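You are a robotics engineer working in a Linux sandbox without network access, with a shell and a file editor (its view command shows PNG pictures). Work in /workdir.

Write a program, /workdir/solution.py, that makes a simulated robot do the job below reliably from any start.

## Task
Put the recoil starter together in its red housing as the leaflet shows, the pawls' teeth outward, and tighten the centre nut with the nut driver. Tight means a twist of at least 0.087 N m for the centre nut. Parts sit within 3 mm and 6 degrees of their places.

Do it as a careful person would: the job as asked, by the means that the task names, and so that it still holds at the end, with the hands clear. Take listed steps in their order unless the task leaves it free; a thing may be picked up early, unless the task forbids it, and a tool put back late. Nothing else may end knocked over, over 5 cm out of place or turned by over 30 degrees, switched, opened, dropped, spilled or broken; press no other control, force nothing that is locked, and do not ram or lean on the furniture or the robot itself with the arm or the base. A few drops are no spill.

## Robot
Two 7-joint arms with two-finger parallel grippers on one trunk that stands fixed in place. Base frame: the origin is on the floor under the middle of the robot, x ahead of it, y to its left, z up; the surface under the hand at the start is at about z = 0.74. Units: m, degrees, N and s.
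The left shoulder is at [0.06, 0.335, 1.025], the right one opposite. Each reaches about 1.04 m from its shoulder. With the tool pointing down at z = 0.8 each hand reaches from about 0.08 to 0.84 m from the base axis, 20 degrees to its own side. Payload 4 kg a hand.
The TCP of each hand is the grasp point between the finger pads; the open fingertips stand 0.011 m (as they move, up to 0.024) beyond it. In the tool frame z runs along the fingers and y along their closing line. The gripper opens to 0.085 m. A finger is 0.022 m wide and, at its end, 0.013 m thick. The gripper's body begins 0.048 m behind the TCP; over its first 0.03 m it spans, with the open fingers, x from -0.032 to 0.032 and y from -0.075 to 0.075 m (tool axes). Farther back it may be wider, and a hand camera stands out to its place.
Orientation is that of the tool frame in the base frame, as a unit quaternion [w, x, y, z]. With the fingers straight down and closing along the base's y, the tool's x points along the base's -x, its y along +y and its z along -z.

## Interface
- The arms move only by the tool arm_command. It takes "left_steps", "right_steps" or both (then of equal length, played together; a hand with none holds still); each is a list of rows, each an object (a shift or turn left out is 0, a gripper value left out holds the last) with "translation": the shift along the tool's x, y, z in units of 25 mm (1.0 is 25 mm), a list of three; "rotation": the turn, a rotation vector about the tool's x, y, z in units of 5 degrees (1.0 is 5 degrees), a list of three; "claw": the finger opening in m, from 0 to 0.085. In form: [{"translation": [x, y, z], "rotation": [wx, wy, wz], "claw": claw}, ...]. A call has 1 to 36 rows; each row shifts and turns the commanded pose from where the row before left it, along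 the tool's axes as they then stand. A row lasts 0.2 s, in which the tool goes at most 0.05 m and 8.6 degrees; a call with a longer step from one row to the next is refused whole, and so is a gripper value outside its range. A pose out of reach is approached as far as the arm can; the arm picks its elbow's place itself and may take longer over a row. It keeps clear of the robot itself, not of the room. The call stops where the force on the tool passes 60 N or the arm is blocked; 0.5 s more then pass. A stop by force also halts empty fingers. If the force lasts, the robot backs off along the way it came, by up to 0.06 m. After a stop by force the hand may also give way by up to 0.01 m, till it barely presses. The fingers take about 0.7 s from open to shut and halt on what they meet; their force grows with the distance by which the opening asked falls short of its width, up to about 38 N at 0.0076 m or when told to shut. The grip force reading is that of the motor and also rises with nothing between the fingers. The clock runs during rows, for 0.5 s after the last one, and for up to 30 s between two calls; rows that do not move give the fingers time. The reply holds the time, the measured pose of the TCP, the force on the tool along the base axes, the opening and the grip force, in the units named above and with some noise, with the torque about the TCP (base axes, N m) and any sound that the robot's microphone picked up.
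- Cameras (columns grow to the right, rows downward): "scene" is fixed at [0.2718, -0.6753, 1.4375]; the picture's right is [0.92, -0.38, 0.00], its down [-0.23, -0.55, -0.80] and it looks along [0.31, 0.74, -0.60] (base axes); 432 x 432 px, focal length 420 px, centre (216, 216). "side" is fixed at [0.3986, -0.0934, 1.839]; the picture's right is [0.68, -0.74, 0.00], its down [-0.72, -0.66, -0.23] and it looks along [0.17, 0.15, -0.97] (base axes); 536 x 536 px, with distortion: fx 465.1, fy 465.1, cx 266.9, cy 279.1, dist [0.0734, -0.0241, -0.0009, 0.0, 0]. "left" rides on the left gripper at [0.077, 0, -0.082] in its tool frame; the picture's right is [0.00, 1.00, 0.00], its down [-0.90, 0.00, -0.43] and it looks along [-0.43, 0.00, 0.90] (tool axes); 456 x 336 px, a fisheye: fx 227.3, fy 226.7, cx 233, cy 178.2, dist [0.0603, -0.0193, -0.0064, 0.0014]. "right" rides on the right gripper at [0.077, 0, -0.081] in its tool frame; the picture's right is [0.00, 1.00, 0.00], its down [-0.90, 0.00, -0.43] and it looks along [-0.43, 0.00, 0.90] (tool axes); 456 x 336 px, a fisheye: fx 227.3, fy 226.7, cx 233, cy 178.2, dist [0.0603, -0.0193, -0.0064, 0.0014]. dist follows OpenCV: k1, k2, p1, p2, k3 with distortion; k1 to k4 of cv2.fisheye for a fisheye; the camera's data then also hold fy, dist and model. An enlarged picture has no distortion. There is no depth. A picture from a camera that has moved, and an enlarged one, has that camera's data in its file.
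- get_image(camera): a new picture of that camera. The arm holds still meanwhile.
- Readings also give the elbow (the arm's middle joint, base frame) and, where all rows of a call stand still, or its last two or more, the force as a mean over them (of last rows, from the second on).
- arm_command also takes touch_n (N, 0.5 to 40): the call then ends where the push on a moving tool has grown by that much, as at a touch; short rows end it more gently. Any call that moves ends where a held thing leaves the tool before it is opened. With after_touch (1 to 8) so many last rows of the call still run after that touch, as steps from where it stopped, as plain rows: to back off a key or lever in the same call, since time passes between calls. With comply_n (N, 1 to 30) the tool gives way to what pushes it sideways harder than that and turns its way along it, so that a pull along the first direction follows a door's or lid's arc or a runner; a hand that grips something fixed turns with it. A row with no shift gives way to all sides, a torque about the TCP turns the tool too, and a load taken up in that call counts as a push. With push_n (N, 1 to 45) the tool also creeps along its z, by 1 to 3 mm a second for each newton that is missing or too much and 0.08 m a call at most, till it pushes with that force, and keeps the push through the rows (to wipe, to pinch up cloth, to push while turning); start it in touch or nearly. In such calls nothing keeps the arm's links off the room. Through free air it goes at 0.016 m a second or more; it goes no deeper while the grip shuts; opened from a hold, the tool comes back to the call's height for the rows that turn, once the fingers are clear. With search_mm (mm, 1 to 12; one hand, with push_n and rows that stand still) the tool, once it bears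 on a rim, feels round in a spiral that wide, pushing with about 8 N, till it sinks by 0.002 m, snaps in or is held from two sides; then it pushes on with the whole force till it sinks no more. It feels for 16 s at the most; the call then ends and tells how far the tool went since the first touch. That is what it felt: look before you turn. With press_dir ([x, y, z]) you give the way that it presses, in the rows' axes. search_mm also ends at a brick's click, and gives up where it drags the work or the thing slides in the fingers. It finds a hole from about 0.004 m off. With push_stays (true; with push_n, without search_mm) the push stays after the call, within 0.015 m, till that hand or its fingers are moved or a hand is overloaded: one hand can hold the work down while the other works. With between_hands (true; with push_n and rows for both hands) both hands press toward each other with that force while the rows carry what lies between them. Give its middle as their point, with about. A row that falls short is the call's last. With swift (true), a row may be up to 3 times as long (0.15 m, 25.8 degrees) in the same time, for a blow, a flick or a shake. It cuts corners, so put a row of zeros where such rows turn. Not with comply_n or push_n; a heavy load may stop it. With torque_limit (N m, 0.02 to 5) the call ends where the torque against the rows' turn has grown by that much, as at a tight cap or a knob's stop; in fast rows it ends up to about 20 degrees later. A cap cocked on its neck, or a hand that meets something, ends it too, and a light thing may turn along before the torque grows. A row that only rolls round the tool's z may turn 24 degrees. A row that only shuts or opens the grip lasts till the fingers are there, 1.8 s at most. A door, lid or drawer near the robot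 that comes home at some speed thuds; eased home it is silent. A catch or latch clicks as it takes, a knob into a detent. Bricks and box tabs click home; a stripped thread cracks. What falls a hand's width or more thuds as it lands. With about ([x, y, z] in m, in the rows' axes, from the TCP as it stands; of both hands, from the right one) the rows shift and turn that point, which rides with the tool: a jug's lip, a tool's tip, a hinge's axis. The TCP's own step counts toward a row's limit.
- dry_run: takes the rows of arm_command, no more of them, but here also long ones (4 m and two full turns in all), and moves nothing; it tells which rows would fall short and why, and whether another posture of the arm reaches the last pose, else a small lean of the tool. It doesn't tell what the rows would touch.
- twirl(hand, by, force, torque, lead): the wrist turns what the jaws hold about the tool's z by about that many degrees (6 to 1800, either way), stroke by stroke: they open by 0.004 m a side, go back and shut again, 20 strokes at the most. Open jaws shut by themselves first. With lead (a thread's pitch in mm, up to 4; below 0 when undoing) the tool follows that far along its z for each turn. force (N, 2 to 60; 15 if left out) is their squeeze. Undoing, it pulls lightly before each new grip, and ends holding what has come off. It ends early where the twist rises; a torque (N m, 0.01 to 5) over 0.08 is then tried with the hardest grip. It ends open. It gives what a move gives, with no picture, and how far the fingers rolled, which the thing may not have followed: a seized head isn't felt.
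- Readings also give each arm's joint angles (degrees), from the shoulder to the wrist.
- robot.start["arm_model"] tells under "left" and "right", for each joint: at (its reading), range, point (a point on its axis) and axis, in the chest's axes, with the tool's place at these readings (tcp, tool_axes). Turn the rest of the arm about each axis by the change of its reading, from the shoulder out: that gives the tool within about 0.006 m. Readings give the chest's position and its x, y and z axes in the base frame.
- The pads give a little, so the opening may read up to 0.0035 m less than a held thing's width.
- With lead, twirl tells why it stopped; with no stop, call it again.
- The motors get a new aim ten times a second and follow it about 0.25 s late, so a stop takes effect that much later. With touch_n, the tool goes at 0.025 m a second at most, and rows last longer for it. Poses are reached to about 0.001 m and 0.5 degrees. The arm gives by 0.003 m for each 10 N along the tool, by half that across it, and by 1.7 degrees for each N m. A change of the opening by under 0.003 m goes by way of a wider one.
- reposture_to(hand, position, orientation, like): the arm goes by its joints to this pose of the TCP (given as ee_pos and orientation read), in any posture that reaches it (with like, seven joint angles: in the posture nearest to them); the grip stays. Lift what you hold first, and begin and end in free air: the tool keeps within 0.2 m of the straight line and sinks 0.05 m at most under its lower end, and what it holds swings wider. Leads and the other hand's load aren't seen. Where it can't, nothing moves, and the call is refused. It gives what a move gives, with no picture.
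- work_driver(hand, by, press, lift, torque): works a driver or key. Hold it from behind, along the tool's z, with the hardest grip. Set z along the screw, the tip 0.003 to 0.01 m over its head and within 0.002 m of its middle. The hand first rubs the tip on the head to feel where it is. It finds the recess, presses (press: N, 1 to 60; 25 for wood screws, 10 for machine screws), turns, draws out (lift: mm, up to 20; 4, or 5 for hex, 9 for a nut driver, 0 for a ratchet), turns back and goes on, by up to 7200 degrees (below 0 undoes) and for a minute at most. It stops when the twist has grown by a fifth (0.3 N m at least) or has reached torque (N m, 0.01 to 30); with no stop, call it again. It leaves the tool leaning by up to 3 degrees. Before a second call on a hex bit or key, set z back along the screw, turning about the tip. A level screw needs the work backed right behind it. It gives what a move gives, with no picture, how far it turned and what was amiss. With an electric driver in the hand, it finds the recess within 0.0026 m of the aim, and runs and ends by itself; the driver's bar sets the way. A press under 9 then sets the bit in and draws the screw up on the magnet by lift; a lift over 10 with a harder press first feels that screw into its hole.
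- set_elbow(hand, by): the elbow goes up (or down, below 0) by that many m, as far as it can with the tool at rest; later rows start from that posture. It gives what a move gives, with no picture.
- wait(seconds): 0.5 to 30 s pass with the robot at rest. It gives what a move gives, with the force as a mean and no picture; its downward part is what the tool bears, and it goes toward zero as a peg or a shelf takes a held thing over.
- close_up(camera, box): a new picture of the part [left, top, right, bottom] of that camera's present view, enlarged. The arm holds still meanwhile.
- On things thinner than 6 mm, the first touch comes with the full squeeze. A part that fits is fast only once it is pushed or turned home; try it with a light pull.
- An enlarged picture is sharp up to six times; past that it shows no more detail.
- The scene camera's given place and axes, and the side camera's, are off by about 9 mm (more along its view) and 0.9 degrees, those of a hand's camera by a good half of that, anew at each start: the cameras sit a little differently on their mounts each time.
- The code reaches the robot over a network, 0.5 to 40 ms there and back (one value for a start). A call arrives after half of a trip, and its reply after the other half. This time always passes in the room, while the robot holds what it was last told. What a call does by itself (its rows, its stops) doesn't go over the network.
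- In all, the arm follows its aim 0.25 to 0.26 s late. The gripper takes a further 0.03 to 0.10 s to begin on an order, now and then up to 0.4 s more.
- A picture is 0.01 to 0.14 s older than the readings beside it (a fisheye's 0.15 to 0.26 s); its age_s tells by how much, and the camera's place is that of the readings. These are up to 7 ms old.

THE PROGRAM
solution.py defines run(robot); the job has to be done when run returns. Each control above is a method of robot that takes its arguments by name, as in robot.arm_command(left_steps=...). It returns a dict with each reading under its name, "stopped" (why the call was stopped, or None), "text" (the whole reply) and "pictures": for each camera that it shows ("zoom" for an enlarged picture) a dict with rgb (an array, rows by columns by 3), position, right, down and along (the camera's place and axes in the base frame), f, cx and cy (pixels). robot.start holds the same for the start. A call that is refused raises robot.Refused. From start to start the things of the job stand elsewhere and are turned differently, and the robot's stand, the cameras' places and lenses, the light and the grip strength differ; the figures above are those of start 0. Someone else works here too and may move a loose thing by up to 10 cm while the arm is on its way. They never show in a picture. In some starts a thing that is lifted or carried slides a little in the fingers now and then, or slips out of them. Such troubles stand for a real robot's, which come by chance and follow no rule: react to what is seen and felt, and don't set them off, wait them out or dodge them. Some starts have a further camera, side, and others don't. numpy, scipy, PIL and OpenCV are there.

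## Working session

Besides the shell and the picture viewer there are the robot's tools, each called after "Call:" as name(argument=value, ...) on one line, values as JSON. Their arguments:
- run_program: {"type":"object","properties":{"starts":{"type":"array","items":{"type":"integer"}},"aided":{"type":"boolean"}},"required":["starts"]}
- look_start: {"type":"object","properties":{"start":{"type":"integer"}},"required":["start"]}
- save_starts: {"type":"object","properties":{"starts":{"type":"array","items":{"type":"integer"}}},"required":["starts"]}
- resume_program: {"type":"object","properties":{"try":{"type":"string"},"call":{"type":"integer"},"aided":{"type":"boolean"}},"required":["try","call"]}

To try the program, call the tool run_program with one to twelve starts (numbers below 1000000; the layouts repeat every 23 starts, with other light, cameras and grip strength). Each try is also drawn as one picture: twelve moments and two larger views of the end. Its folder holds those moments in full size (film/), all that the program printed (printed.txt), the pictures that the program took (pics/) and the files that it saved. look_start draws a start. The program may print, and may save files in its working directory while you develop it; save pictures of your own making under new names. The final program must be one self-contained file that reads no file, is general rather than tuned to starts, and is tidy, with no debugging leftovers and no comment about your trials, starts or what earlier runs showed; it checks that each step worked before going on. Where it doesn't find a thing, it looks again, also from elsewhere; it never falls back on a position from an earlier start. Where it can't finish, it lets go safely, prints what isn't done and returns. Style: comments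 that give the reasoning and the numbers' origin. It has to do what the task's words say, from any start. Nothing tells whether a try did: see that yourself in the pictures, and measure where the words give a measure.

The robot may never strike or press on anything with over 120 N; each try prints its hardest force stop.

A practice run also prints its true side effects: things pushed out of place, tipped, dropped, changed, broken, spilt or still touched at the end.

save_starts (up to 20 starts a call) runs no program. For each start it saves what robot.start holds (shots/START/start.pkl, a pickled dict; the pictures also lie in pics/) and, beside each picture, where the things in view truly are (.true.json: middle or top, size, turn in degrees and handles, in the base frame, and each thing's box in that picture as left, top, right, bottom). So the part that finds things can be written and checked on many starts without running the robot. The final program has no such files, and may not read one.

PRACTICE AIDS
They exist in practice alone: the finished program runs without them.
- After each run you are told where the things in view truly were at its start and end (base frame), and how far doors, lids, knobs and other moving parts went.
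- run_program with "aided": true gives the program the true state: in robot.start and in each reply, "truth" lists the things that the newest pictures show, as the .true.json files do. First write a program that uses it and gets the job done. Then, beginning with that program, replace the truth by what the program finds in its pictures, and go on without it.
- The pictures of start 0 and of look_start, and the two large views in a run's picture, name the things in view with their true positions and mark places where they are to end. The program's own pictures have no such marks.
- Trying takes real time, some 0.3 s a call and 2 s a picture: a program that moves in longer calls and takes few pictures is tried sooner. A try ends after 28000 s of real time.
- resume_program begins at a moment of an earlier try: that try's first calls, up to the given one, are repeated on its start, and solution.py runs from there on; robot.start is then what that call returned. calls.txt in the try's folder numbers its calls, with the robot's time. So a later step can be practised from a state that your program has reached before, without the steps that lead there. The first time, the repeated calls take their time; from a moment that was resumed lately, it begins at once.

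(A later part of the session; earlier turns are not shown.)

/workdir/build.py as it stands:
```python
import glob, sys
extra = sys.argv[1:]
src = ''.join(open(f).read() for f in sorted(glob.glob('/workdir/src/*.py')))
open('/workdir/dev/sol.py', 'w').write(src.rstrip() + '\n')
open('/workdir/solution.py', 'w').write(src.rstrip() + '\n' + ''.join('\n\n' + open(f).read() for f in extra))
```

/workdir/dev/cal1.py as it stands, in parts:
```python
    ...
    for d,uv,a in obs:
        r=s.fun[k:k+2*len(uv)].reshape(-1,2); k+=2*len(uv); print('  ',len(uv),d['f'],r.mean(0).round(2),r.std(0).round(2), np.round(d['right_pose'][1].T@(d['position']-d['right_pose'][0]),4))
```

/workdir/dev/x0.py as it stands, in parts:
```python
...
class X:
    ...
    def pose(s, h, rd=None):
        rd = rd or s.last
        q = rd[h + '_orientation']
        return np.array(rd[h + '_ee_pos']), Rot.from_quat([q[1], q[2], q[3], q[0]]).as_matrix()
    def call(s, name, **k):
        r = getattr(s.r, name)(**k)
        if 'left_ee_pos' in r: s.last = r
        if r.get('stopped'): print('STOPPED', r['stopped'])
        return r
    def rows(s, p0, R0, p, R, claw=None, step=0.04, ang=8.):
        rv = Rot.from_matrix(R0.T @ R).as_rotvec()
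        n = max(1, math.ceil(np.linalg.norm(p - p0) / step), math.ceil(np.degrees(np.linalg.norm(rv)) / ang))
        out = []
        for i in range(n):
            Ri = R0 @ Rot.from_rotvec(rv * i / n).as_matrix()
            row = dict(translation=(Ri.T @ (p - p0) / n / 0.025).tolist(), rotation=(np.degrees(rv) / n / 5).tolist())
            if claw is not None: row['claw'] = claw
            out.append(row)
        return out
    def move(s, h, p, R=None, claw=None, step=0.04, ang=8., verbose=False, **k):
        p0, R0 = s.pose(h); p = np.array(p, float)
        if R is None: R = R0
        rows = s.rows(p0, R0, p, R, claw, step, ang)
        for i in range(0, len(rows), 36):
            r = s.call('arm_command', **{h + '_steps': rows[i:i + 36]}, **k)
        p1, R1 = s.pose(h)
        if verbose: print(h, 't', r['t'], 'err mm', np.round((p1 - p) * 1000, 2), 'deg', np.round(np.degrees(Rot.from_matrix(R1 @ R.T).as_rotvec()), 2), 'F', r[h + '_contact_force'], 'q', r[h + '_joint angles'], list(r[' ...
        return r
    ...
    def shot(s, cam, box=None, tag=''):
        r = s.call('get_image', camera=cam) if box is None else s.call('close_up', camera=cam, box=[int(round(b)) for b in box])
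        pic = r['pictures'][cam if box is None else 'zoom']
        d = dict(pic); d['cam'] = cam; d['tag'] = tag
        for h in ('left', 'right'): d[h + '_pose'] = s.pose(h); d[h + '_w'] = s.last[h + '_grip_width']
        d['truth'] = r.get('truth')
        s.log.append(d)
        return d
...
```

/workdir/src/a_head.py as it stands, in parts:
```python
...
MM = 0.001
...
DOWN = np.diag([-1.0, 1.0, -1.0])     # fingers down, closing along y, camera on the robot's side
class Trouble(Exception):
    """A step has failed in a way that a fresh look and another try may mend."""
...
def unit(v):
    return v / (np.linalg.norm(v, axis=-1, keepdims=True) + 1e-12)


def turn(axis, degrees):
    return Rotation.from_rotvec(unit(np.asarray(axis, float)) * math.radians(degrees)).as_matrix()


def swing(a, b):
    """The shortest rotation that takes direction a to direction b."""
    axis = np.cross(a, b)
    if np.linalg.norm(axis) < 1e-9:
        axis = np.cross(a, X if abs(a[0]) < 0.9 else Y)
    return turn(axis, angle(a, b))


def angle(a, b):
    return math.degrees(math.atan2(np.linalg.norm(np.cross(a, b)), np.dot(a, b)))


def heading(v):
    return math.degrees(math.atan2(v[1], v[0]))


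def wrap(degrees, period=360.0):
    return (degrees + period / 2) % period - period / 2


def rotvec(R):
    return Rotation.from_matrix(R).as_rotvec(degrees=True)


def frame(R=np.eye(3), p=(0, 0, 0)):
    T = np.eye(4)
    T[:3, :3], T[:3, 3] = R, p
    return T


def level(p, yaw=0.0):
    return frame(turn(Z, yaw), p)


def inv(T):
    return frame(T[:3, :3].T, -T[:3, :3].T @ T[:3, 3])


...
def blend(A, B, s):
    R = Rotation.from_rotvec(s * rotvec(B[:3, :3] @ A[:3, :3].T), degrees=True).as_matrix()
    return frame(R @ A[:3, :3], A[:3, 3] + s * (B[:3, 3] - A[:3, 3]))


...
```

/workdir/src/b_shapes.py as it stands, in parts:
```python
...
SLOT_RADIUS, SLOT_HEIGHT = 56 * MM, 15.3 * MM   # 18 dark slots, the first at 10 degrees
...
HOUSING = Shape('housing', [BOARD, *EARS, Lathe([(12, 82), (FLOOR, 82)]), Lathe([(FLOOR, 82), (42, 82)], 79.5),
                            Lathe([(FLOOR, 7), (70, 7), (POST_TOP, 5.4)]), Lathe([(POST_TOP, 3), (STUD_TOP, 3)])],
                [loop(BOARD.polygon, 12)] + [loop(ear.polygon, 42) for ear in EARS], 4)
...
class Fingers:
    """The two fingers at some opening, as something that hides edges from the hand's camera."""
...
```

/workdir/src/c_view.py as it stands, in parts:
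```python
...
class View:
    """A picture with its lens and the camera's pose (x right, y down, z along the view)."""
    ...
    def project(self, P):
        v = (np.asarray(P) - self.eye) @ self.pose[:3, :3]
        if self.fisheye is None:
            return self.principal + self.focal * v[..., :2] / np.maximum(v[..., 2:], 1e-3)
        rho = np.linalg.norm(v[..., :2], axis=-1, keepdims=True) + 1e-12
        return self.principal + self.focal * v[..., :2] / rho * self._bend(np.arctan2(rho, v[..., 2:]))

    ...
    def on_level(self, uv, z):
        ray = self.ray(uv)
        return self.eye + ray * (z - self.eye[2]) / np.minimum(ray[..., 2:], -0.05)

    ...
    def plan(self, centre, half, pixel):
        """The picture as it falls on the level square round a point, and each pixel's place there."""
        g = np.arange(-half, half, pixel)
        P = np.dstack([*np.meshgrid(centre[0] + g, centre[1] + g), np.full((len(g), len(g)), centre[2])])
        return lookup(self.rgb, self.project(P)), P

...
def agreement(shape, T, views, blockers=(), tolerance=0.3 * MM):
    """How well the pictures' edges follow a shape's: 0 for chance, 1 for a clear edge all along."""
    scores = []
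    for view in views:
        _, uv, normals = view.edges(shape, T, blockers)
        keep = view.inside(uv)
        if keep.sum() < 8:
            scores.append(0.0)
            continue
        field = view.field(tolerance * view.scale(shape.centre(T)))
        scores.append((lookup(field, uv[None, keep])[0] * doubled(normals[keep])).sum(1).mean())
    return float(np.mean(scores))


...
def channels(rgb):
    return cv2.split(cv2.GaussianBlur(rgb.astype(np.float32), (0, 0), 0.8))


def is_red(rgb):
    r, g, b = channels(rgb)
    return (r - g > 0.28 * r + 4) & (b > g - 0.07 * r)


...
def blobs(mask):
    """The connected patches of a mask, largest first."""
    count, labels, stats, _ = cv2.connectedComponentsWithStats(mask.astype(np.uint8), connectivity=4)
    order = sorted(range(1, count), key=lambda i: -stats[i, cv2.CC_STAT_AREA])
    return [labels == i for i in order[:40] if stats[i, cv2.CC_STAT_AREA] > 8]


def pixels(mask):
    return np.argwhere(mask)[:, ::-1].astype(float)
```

View /workdir/v/a.png

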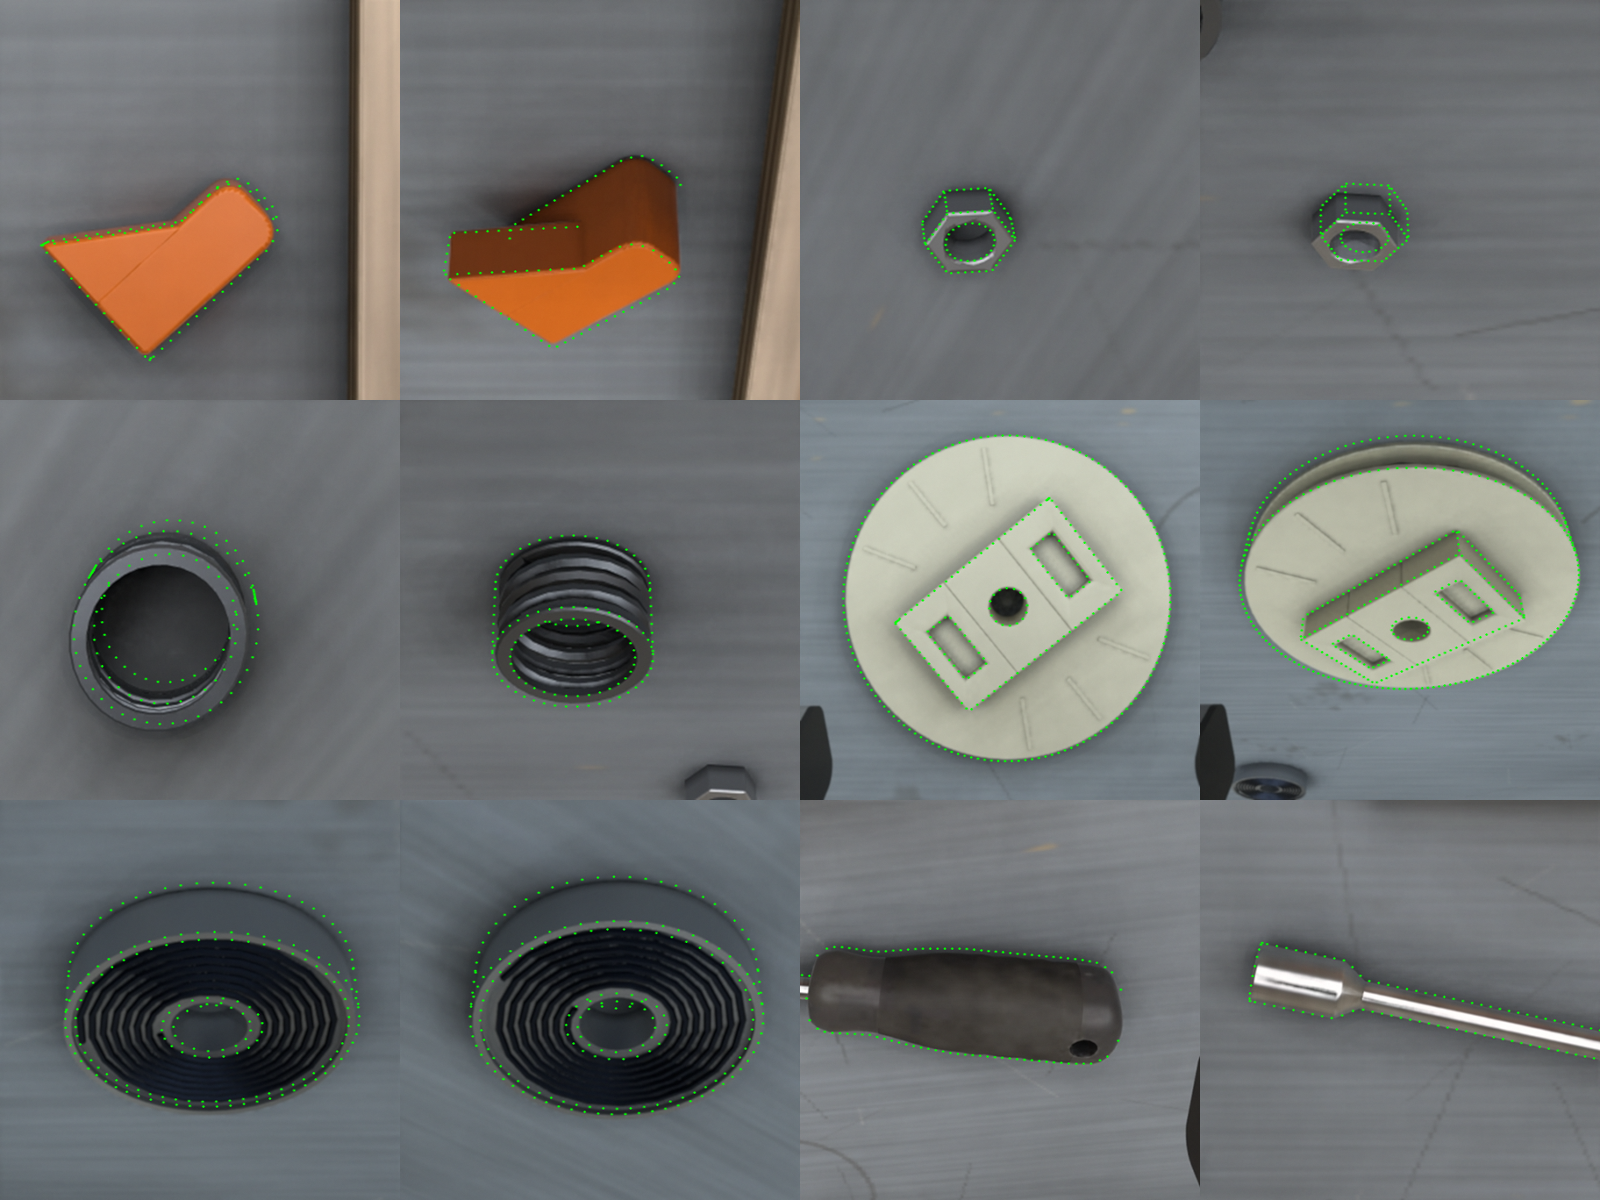

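```bash
cd /workdir; cat > src/d_hand.py <<'EOF'
# ------------------------------------------------------------------------------------------------- hands

WRIST_TO_TCP = 0.31
UPPER_ARM, FOREARM = 0.421, 0.314
ARM_REACH = 0.727       # shoulder to wrist, leaving the elbow bent by some 17 degrees
# A hand's roll counts from where its camera faces the shoulder and grows as the camera swings inward.
# The last joint ends near 0 and 350, so all work keeps to this range and never crosses its ends.
ROLL_RANGE = (10, 300)
ROW_SHIFT, ROW_TURN = 0.04, 8.0
STILL_ROWS = 3          # a picture matches the readings only once the arm has stood for this long


class Link:
    """The robot and its latest readings."""

    def __init__(self, robot):
        self.robot, self.readings = robot, robot.start

    def call(self, control, **arguments):
        try:
            reply = getattr(self.robot, control)(**arguments)
        except self.robot.Refused as refusal:
            raise Trouble(f'{control} was refused: {refusal}') from None
        if 'left_ee_pos' in reply:
            self.readings = reply
        return reply


def camera_axes(picture):
    u, _, v = np.linalg.svd(np.array([picture['right'], picture['down'], picture['along']], float).T)
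    return u @ v


class Hand:
    def __init__(self, link, side):
        start = link.readings
        self.link, self.side, self.sign = link, side, 1 if side == 'left' else -1
        self.shoulder = np.array(start['chest position']) + start['arm_model'][side]['point'][1]
        self.aim = self.pose                    # the commanded pose, from which the rows count
        self.lens = start['pictures'][side]
        axes = camera_axes(self.lens)
        self.camera_turn = self.aim[:3, :3].T @ axes
        # The camera's true pose, relative to the TCP and the reported camera axes. Calibration corrects it.
        self.mount = frame(p=axes.T @ (self.lens['position'] - self.aim[:3, 3]))

    @property
    def pose(self):
        w, x, y, z = self.link.readings[self.side + '_orientation']
        return frame(Rotation.from_quat([x, y, z, w]).as_matrix(), self.link.readings[self.side + '_ee_pos'])

    @property
    def opening(self):
        return self.link.readings[self.side + '_grip_width']

    @property
    def force(self):
        readings = self.link.readings
        return np.array(readings.get(self.side + '_mean force', readings[self.side + '_contact_force']))

    # ---- what the arm can do

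    def outward(self, point):
        return unit((point - self.shoulder) * (1, 1, 0))

    def bearing(self, T):
        return heading(T[:3, 3] - WRIST_TO_TCP * T[:3, 2] - self.shoulder)

    def roll(self, T):
        upright = swing(T[:3, 2], -Z) @ T[:3, :3]
        return (self.sign * (heading(-upright[:, 0]) - self.bearing(T)) + 45) % 360 - 45

    def orientation(self, point, roll, lean=0.0):
        """The tool's axes for working at a point, with the fingers leaning away from the shoulder."""
        out = self.outward(point)
        return turn(np.cross(out, Z), lean) @ turn(Z, heading(out) + self.sign * roll) @ DOWN

    def reaches(self, T):
        arm = T[:3, 3] - WRIST_TO_TCP * T[:3, 2] - self.shoulder
        length = np.linalg.norm(arm)
        if not 0.3 < length < ARM_REACH or not ROLL_RANGE[0] <= self.roll(T) <= ROLL_RANGE[1]:
            return False
        dip = math.acos((FOREARM ** 2 + length ** 2 - UPPER_ARM ** 2) / (2 * FOREARM * length))
        forearm = turn(np.cross(Z, arm), 0.6 * math.degrees(dip)) @ arm      # the elbow is up and somewhat out
        return angle(forearm, T[:3, 2]) < 108       # the wrist bends by 117 degrees at most

    # ---- moving

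    def path(self, start, end, shift=ROW_SHIFT, turn_by=ROW_TURN):
        """Poses from start to end that roll the way round which the last joint allows."""
        yaws = [self.bearing(T) + self.sign * self.roll(T) for T in (start, end)]
        leans = [frame(swing(-Z, T[:3, 2]), T[:3, 3]) for T in (start, end)]
        turning = abs(yaws[1] - yaws[0]) + np.linalg.norm(rotvec(leans[0][:3, :3].T @ leans[1][:3, :3]))
        n = max(1, math.ceil(np.linalg.norm(end[:3, 3] - start[:3, 3]) / shift), math.ceil(turning / turn_by))
        return [blend(*leans, s) @ frame(turn(Z, yaws[0] + s * (yaws[1] - yaws[0])) @ DOWN)
                for s in np.arange(1, n + 1) / n]

    def rows(self, waypoints, shift=ROW_SHIFT, turn_by=ROW_TURN):
        poses = [self.aim]
        for waypoint in waypoints:
            poses += self.path(poses[-1], waypoint, shift, turn_by)
        steps = [inv(a) @ b for a, b in zip(poses, poses[1:])]
        return [{'translation': (step[:3, 3] / 0.025).tolist(), 'rotation': (rotvec(step[:3, :3]) / 5).tolist()}
                for step in steps]

    def can_move(self, *waypoints):
        rows = self.rows(waypoints, shift=0.2, turn_by=40)
        return 'fall short' not in self.link.call('dry_run', **{self.side + '_steps': rows})['text']

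    def command(self, rows, **options):
        return self.link.call('arm_command', **{self.side + '_steps': rows}, **options)

    def move(self, *waypoints, opening=None, still=0, shift=ROW_SHIFT, touch=None):
        """Goes through the waypoints. With touch (N) it tells whether a touch ended the move early."""
        rows = self.rows(waypoints, shift) + [{} for _ in range(still)]
        if opening is not None:
            rows[0]['claw'] = float(np.clip(opening, 0, 0.085))
        for i in range(0, len(rows), 36):
            stopped = self.command(rows[i:i + 36], **({'touch_n': touch} if touch else {}))['stopped']
            if stopped:
                self.aim = self.pose
                if touch and 'as much as was asked' in stopped:
                    return True
                raise Trouble(f'the {self.side} hand {stopped}')
        if np.linalg.norm(self.pose[:3, 3] - waypoints[-1][:3, 3]) > 8 * MM:
            self.aim = self.pose
            raise Trouble(f'the {self.side} hand fell short')
        # The readings scatter by 0.5 mm round the commanded pose; a part of the difference is real drift.
        self.aim = blend(waypoints[-1], self.pose, 0.3)
        return False

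    def set_opening(self, opening):
        self.command([{'claw': float(np.clip(opening, 0, 0.085))}])

    # ---- looking

    def camera(self, T):
        return frame(T[:3, :3] @ self.camera_turn, T[:3, 3]) @ self.mount

    def viewpoint(self, point, distance, roll, aside=0.0, slant=18.0, lean=0):
        """A pose that shows a point slant degrees off the tool's axis, where the fingers don't cover it."""
        eye = self.camera(np.eye(4))[:3, 3]
        sight = unit(np.array([-math.tan(math.radians(slant)), math.tan(math.radians(aside)), 1]))
        for leaning, rolled in itertools.product(range(lean, 50, 3), (roll, roll + 10, roll + 20)):
            R = self.orientation(point, rolled, leaning)
            T = frame(R, point - R @ (eye + distance * sight))
            if self.reaches(T):
                return T
        return None

    def look(self, point=None, radius=None):
        """A picture from the hand's camera: all of it, or enlarged to some radius round a point."""
        if point is None:
            picture = self.link.call('get_image', camera=self.side)['pictures'][self.side]
        else:
            wide = View(self.lens, self.camera(self.pose))
            size = np.array(wide.rgb.shape[1::-1])
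            half = wide.focal[0] * math.atan(radius / np.linalg.norm(point - wide.eye))
            half = float(np.clip(half, size[0] / 12, size[1] / 2))      # sharp up to six times
            middle = np.clip(wide.project(point), half, size - half)
            box = [round(v) for v in (*(middle - half), *(middle + half))]
            picture = self.link.call('close_up', camera=self.side, box=box)['pictures']['zoom']
        reported = frame(camera_axes(picture), self.pose[:3, 3])
        view = View(picture, reported @ self.mount, [(Fingers(self.opening), self.pose)])
        view.reported = reported
        return view


def slot_pixels(view, middle):
    """Where a view shows the middles of the housing's slots, their angles round the post, and its foot."""
    image, places = view.plan(middle, 0.1, 0.4 * MM)
    r, g, _ = channels(image)
    around = cv2.morphologyEx(r - g, cv2.MORPH_CLOSE, np.ones((23, 23), np.uint8))
    centres = []
    for blob in blobs((r - g < 0.5 * around) & (around > 12)):
        width, length = np.sqrt(12 * np.abs(np.linalg.eigvalsh(np.cov(places[blob][:, :2].T))))
        if 3.5 * MM < width < 7 * MM and 25 * MM < length < 31 * MM:        # a whole slot is 5 x 28 mm
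            centres.append(places[blob].mean(0))
    if len(centres) < 9:
        return None
    centres = np.array(centres)
    circle = least_squares(lambda c: np.linalg.norm(centres[:, :2] - c[:2], axis=1) - c[2],
                           [*middle[:2], SLOT_RADIUS], loss='soft_l1', f_scale=MM, x_scale=MM)
    centres = centres[np.abs(circle.fun) < 1.5 * MM]
    if len(centres) < 9 or abs(circle.x[2] - SLOT_RADIUS) > 6 * MM:
        return None
    spokes = centres[:, :2] - circle.x[:2]
    return view.project(centres), np.arctan2(spokes[:, 1], spokes[:, 0]), np.r_[circle.x[:2], middle[2]]


def calibrate(sightings):
    """Fits the hands' camera mounts and the slot circle to (hand, view, pixels, angles, foot) sightings.

    Returns the circle's middle, the heading of one slot, and the typical miss in pixels."""
    hands = list(dict.fromkeys(hand for hand, *_ in sightings))
    phase = np.angle(np.exp(18j * np.concatenate([s[3] for s in sightings])).mean()) / 18
    pitch = math.radians(20)

    def mount(hand, x):
        change = x[4 + 6 * hands.index(hand):][:6]
        return hand.mount @ frame(Rotation.from_rotvec(change[3:]).as_matrix(), change[:3])

    def misses(x):
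        result = []
        for hand, view, uv, angles, _ in sightings:
            a = np.round((angles - phase) / pitch) * pitch + x[3]
            view.pose = view.reported @ mount(hand, x)
            view.eye = view.pose[:3, 3]
            result.append(view.project(x[:3] + SLOT_RADIUS * np.c_[np.cos(a), np.sin(a), 0 * a]) - uv)
        return np.concatenate(result).ravel()

    start = np.r_[np.mean([s[4] for s in sightings], axis=0), phase, np.zeros(6 * len(hands))]
    best = least_squares(misses, start, loss='soft_l1', f_scale=0.3, x_scale=MM).x
    miss = np.median(np.abs(misses(best)))
    for hand in hands:
        hand.mount = mount(hand, best)
    return best[:3], math.degrees(best[3]), miss


EOF
cat > dev/collect.py <<'EOF'
import pickle
def run(robot):
    link = Link(robot)
    L, R = Hand(link, 'left'), Hand(link, 'right')
    def park(h):
        p = np.array([0.42, h.sign * 0.5, 1.05]); h.move(frame(h.orientation(p, 40), p), opening=0.085)
    def pack(v, **k):
        return dict(rgb=v.rgb, f=v.focal[0], fy=v.focal[1], cx=v.principal[0], cy=v.principal[1], dist=v.fisheye, model=None if v.fisheye is None else 'fisheye', pose=v.pose, reported=v.reported, tool=v.blockers[0][1], **k)
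    park(L)
    R.move(R.viewpoint(np.array([0.55, 0.05, 0.74]), 0.4, 40), still=3)
    v = R.look()
    b = blobs(cv2.morphologyEx(is_red(v.rgb).astype(np.uint8), cv2.MORPH_CLOSE, np.ones((5, 5), np.uint8)))[0]
    H = v.on_level(pixels(b), 0.765).mean(0); H[2] = 0.755
    print('red', H)
    S = []
    for h in (R, L):
        if h is L: park(R)
        for roll, lean, d in ((20, 0, 0.26), (110, 25, 0.25), (200, 0, 0.25), (110, 0, 0.30)):
            T = h.viewpoint(H, d, roll, lean=lean, slant=20)
            h.move(T, still=3)
            v = h.look(H, 0.085)
            s = slot_pixels(v, H)
            print(h.side, roll, round(angle(T[:3, 2], -Z)), s and len(s[0]), link.readings[h.side + '_joint angles'])
            if s: S.append((h, v, *s)); H = s[2]
    H, ph, miss = calibrate(S)
    print('CAL', np.round(H, 4), ph, miss)
    table = H[2] - SLOT_HEIGHT
    sc = [agreement(HOUSING, level([H[0], H[1], table], ph - 10 + 20 * k), [s[1] for s in S], tolerance=0.8 * MM) for k in range(18)]
    yaw = wrap(ph - 10 + 20 * np.argmax(sc)); print(np.round(sc, 2), yaw)
    out = dict(H=H, yaw=yaw, table=table, cal=[pack(s[1], side=s[0].side, uv=s[2], angles=s[3]) for s in S], survey=[], close=[], mounts={h.side: (h.mount, h.camera_turn) for h in (L, R)})
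    truth = {}
    def note():
        for t in link.readings.get('truth', []): truth[(t['name'], tuple(t['centre']))] = t
    for h, ys in ((L, (0.17, 0.35, 0.53)), (R, (-0.01, -0.19, -0.37))):
        if h is R: park(L)
        for y in ys:
            P = np.array([H[0] + 0.04, y, table])
            h.move(h.viewpoint(P, 0.40, 90 - h.sign * heading(h.outward(P)), slant=10), still=3)
            for dx in (-0.175, 0, 0.175):
                v = h.look(P + dx * X, 0.105); out['survey'].append(pack(v, tile=P + dx * X, side=h.side))
            for t in link.robot.get_image(camera=h.side).get('truth', []): truth[(t['name'], tuple(t['centre']))] = t
    for t in robot.start['truth']: truth[(t['name'], tuple(t['centre']))] = t
    out['truth'] = list(truth.values())
    cur = R
    for t in sorted(truth.values(), key=lambda t: t['centre'][1]):
        if 'holder' in t['name']: continue
        P = np.array(t['centre']); h = L if P[1] > 0.05 else R
        if h is not cur: park(cur); cur = h
        for aside in (-14, 14):
            T = h.viewpoint(P, 0.24, 15, aside)
            try: h.move(T, still=3)
            except Trouble as e: print(t['name'], e); continue
            out['close'].append(pack(h.look(P, max(t['size']) / 2 + 0.015), name=t['name'], centre=P, side=h.side))
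    pickle.dump(out, open('data.pkl', 'wb'))
EOF
python3 build.py dev/collect.py
```

```text
(no output)
```

Call:
run_program(starts=[4,8], aided=true)

```text
start 4: the program ran to its end; ended at 114 s after 96 calls; force stops 0; side effects: none; picture: runs/007_start4/film.png
truly, at the start (base frame, m): spring cassette middle [0.745, 0.377, 0.746], turned -116.0 degrees; blue thrust washer middle [0.622, -0.075, 0.766], turned -86.0 degrees; rope reel middle [0.505, 0.409, 0.755], turned -175.0 degrees; orange pawl middle [0.786, -0.053, 0.744], turned 112.0 degrees; orange pawl middle [0.526, 0.186, 0.763], turned 49.0 degrees; friction spring middle [0.701, -0.113, 0.747], turned -68.0 degrees; guide plate middle [0.736, -0.091, 0.746], turned -168.0 degrees; steel washer middle [0.626, -0.135, 0.765], turned -86.0 degrees; centre nut middle [0.424, -0.194, 0.742], turned 167.0 degrees; starter parts holder middle [0.576, -0.138, 0.752], turned -86.0 degrees; nut driver middle [0.741, 0.201, 0.755], turned -81.0 degrees
truly, at the end (base frame, m): spring cassette middle [0.745, 0.377, 0.746], turned -116.0 degrees; blue thrust washer middle [0.622, -0.075, 0.766], turned -86.0 degrees; rope reel middle [0.505, 0.409, 0.755], turned -175.0 degrees; orange pawl middle [0.786, -0.053, 0.744], turned 112.0 degrees; orange pawl middle [0.526, 0.186, 0.763], turned 49.0 degrees; friction spring middle [0.701, -0.113, 0.747], turned -68.0 degrees; guide plate middle [0.736, -0.091, 0.746], turned -168.0 degrees; steel washer middle [0.626, -0.135, 0.765], turned -86.0 degrees; centre nut middle [0.424, -0.194, 0.742], turned 167.0 degrees; nut driver middle [0.741, 0.201, 0.755], turned -81.0 degrees
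red [0.55337439 0.14510161 0.755     ]
right 20 0 16 [38.2, 60.6, -24.2, 33.6, 21.0, 88.2, 152.9]
right 110 25 16 [42.4, 36.4, -3.6, 90.0, 4.8, 28.9, 66.0]
right 200 0 16 [46.1, 65.5, 15.8, 21.4, -14.2, 93.9, -16.0]
right 110 3 16 [47.7, 56.8, 5.9, 31.2, -5.0, 89.0, 69.8]
left 20 0 16 [-10.1, 49.5, -61.8, 81.1, 43.9, 75.3, 126.4]
left 110 25 16 [-2.0, 23.1, -30.5, 120.1, 43.1, 19.2, 28.3]
left 200 0 16 [9.7, 39.1, -15.8, 77.9, 11.0, 64.5, -27.5]
left 110 0 16 [0.8, 39.6, -39.7, 75.7, 25.2, 73.5, 48.8]
CAL [0.5549 0.1498 0.7561] 10.171388511673992 0.12014619900732271
[0.77 0.51 0.51 0.54 0.58 0.59 0.66 0.53 0.51 0.66 0.5  0.48 0.64 0.6
 0.6  0.53 0.53 0.51] 0.17138851167399594

start 8: the program ran to its end; ended at 110 s after 96 calls; force stops 0; side effects: none; picture: runs/007_start8/film.png
truly, at the start (base frame, m): spring cassette middle [0.702, 0.324, 0.746], turned -88.0 degrees; blue thrust washer middle [0.607, -0.106, 0.766], turned -92.0 degrees; rope reel middle [0.537, 0.363, 0.755], turned -79.0 degrees; orange pawl middle [0.58, -0.036, 0.75], turned 88.0 degrees; orange pawl middle [0.626, -0.298, 0.747], turned 12.0 degrees; friction spring middle [0.448, -0.293, 0.746], turned -4.0 degrees; guide plate middle [0.752, -0.135, 0.746], turned 100.0 degrees; steel washer middle [0.605, -0.166, 0.765], turned -92.0 degrees; centre nut middle [0.59, -0.204, 0.758], turned 34.0 degrees; starter parts holder middle [0.555, -0.164, 0.752], turned -92.0 degrees; nut driver middle [0.73, 0.103, 0.755], turned -82.0 degrees
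truly, at the end (base frame, m): spring cassette middle [0.702, 0.324, 0.746], turned -88.0 degrees; blue thrust washer middle [0.607, -0.106, 0.766], turned -92.0 degrees; rope reel middle [0.537, 0.363, 0.755], turned -79.0 degrees; orange pawl middle [0.58, -0.036, 0.75], turned 88.0 degrees; orange pawl middle [0.626, -0.298, 0.747], turned 12.0 degrees; friction spring middle [0.448, -0.293, 0.746], turned -4.0 degrees; guide plate middle [0.752, -0.135, 0.746], turned 100.0 degrees; steel washer middle [0.605, -0.166, 0.765], turned -92.0 degrees; centre nut middle [0.59, -0.204, 0.758], turned 34.0 degrees; nut driver middle [0.73, 0.103, 0.755], turned -82.0 degrees; leaflet middle [0.953, 0.121, 0.873], turned -90.0 degrees
red [0.54929791 0.09994881 0.755     ]
right 20 0 17 [26.1, 59.2, -48.9, 47.3, 40.3, 86.2, 141.7]
right 110 25 17 [24.5, 35.5, -26.5, 97.4, 34.9, 28.6, 40.4]
right 200 0 17 [38.0, 57.6, -8.6, 39.1, 7.4, 83.8, -22.2]
right 110 0 17 [37.6, 58.0, -22.3, 31.6, 18.9, 92.4, 62.0]
left 20 0 17 [-1.8, 48.2, -54.9, 77.1, 39.2, 74.6, 131.5]
left 110 25 17 [7.6, 22.8, -23.9, 119.3, 35.1, 17.1, 36.6]
left 200 0 17 [20.0, 40.6, -9.0, 73.8, 6.3, 66.1, -23.6]
left 110 0 17 [12.0, 41.5, -30.4, 68.2, 20.5, 75.5, 54.0]
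CAL [0.555  0.0998 0.7564] 9.650603580712241 0.16255638104448167
[0.76 0.51 0.52 0.55 0.57 0.59 0.65 0.52 0.49 0.67 0.51 0.52 0.65 0.57
 0.58 0.53 0.53 0.5 ] -0.349396419287757
```

```bash
ls /workdir/runs
```

```text
002_start0
003_start0
004_start0
005_start0
006_start0
007_start4
007_start8
```

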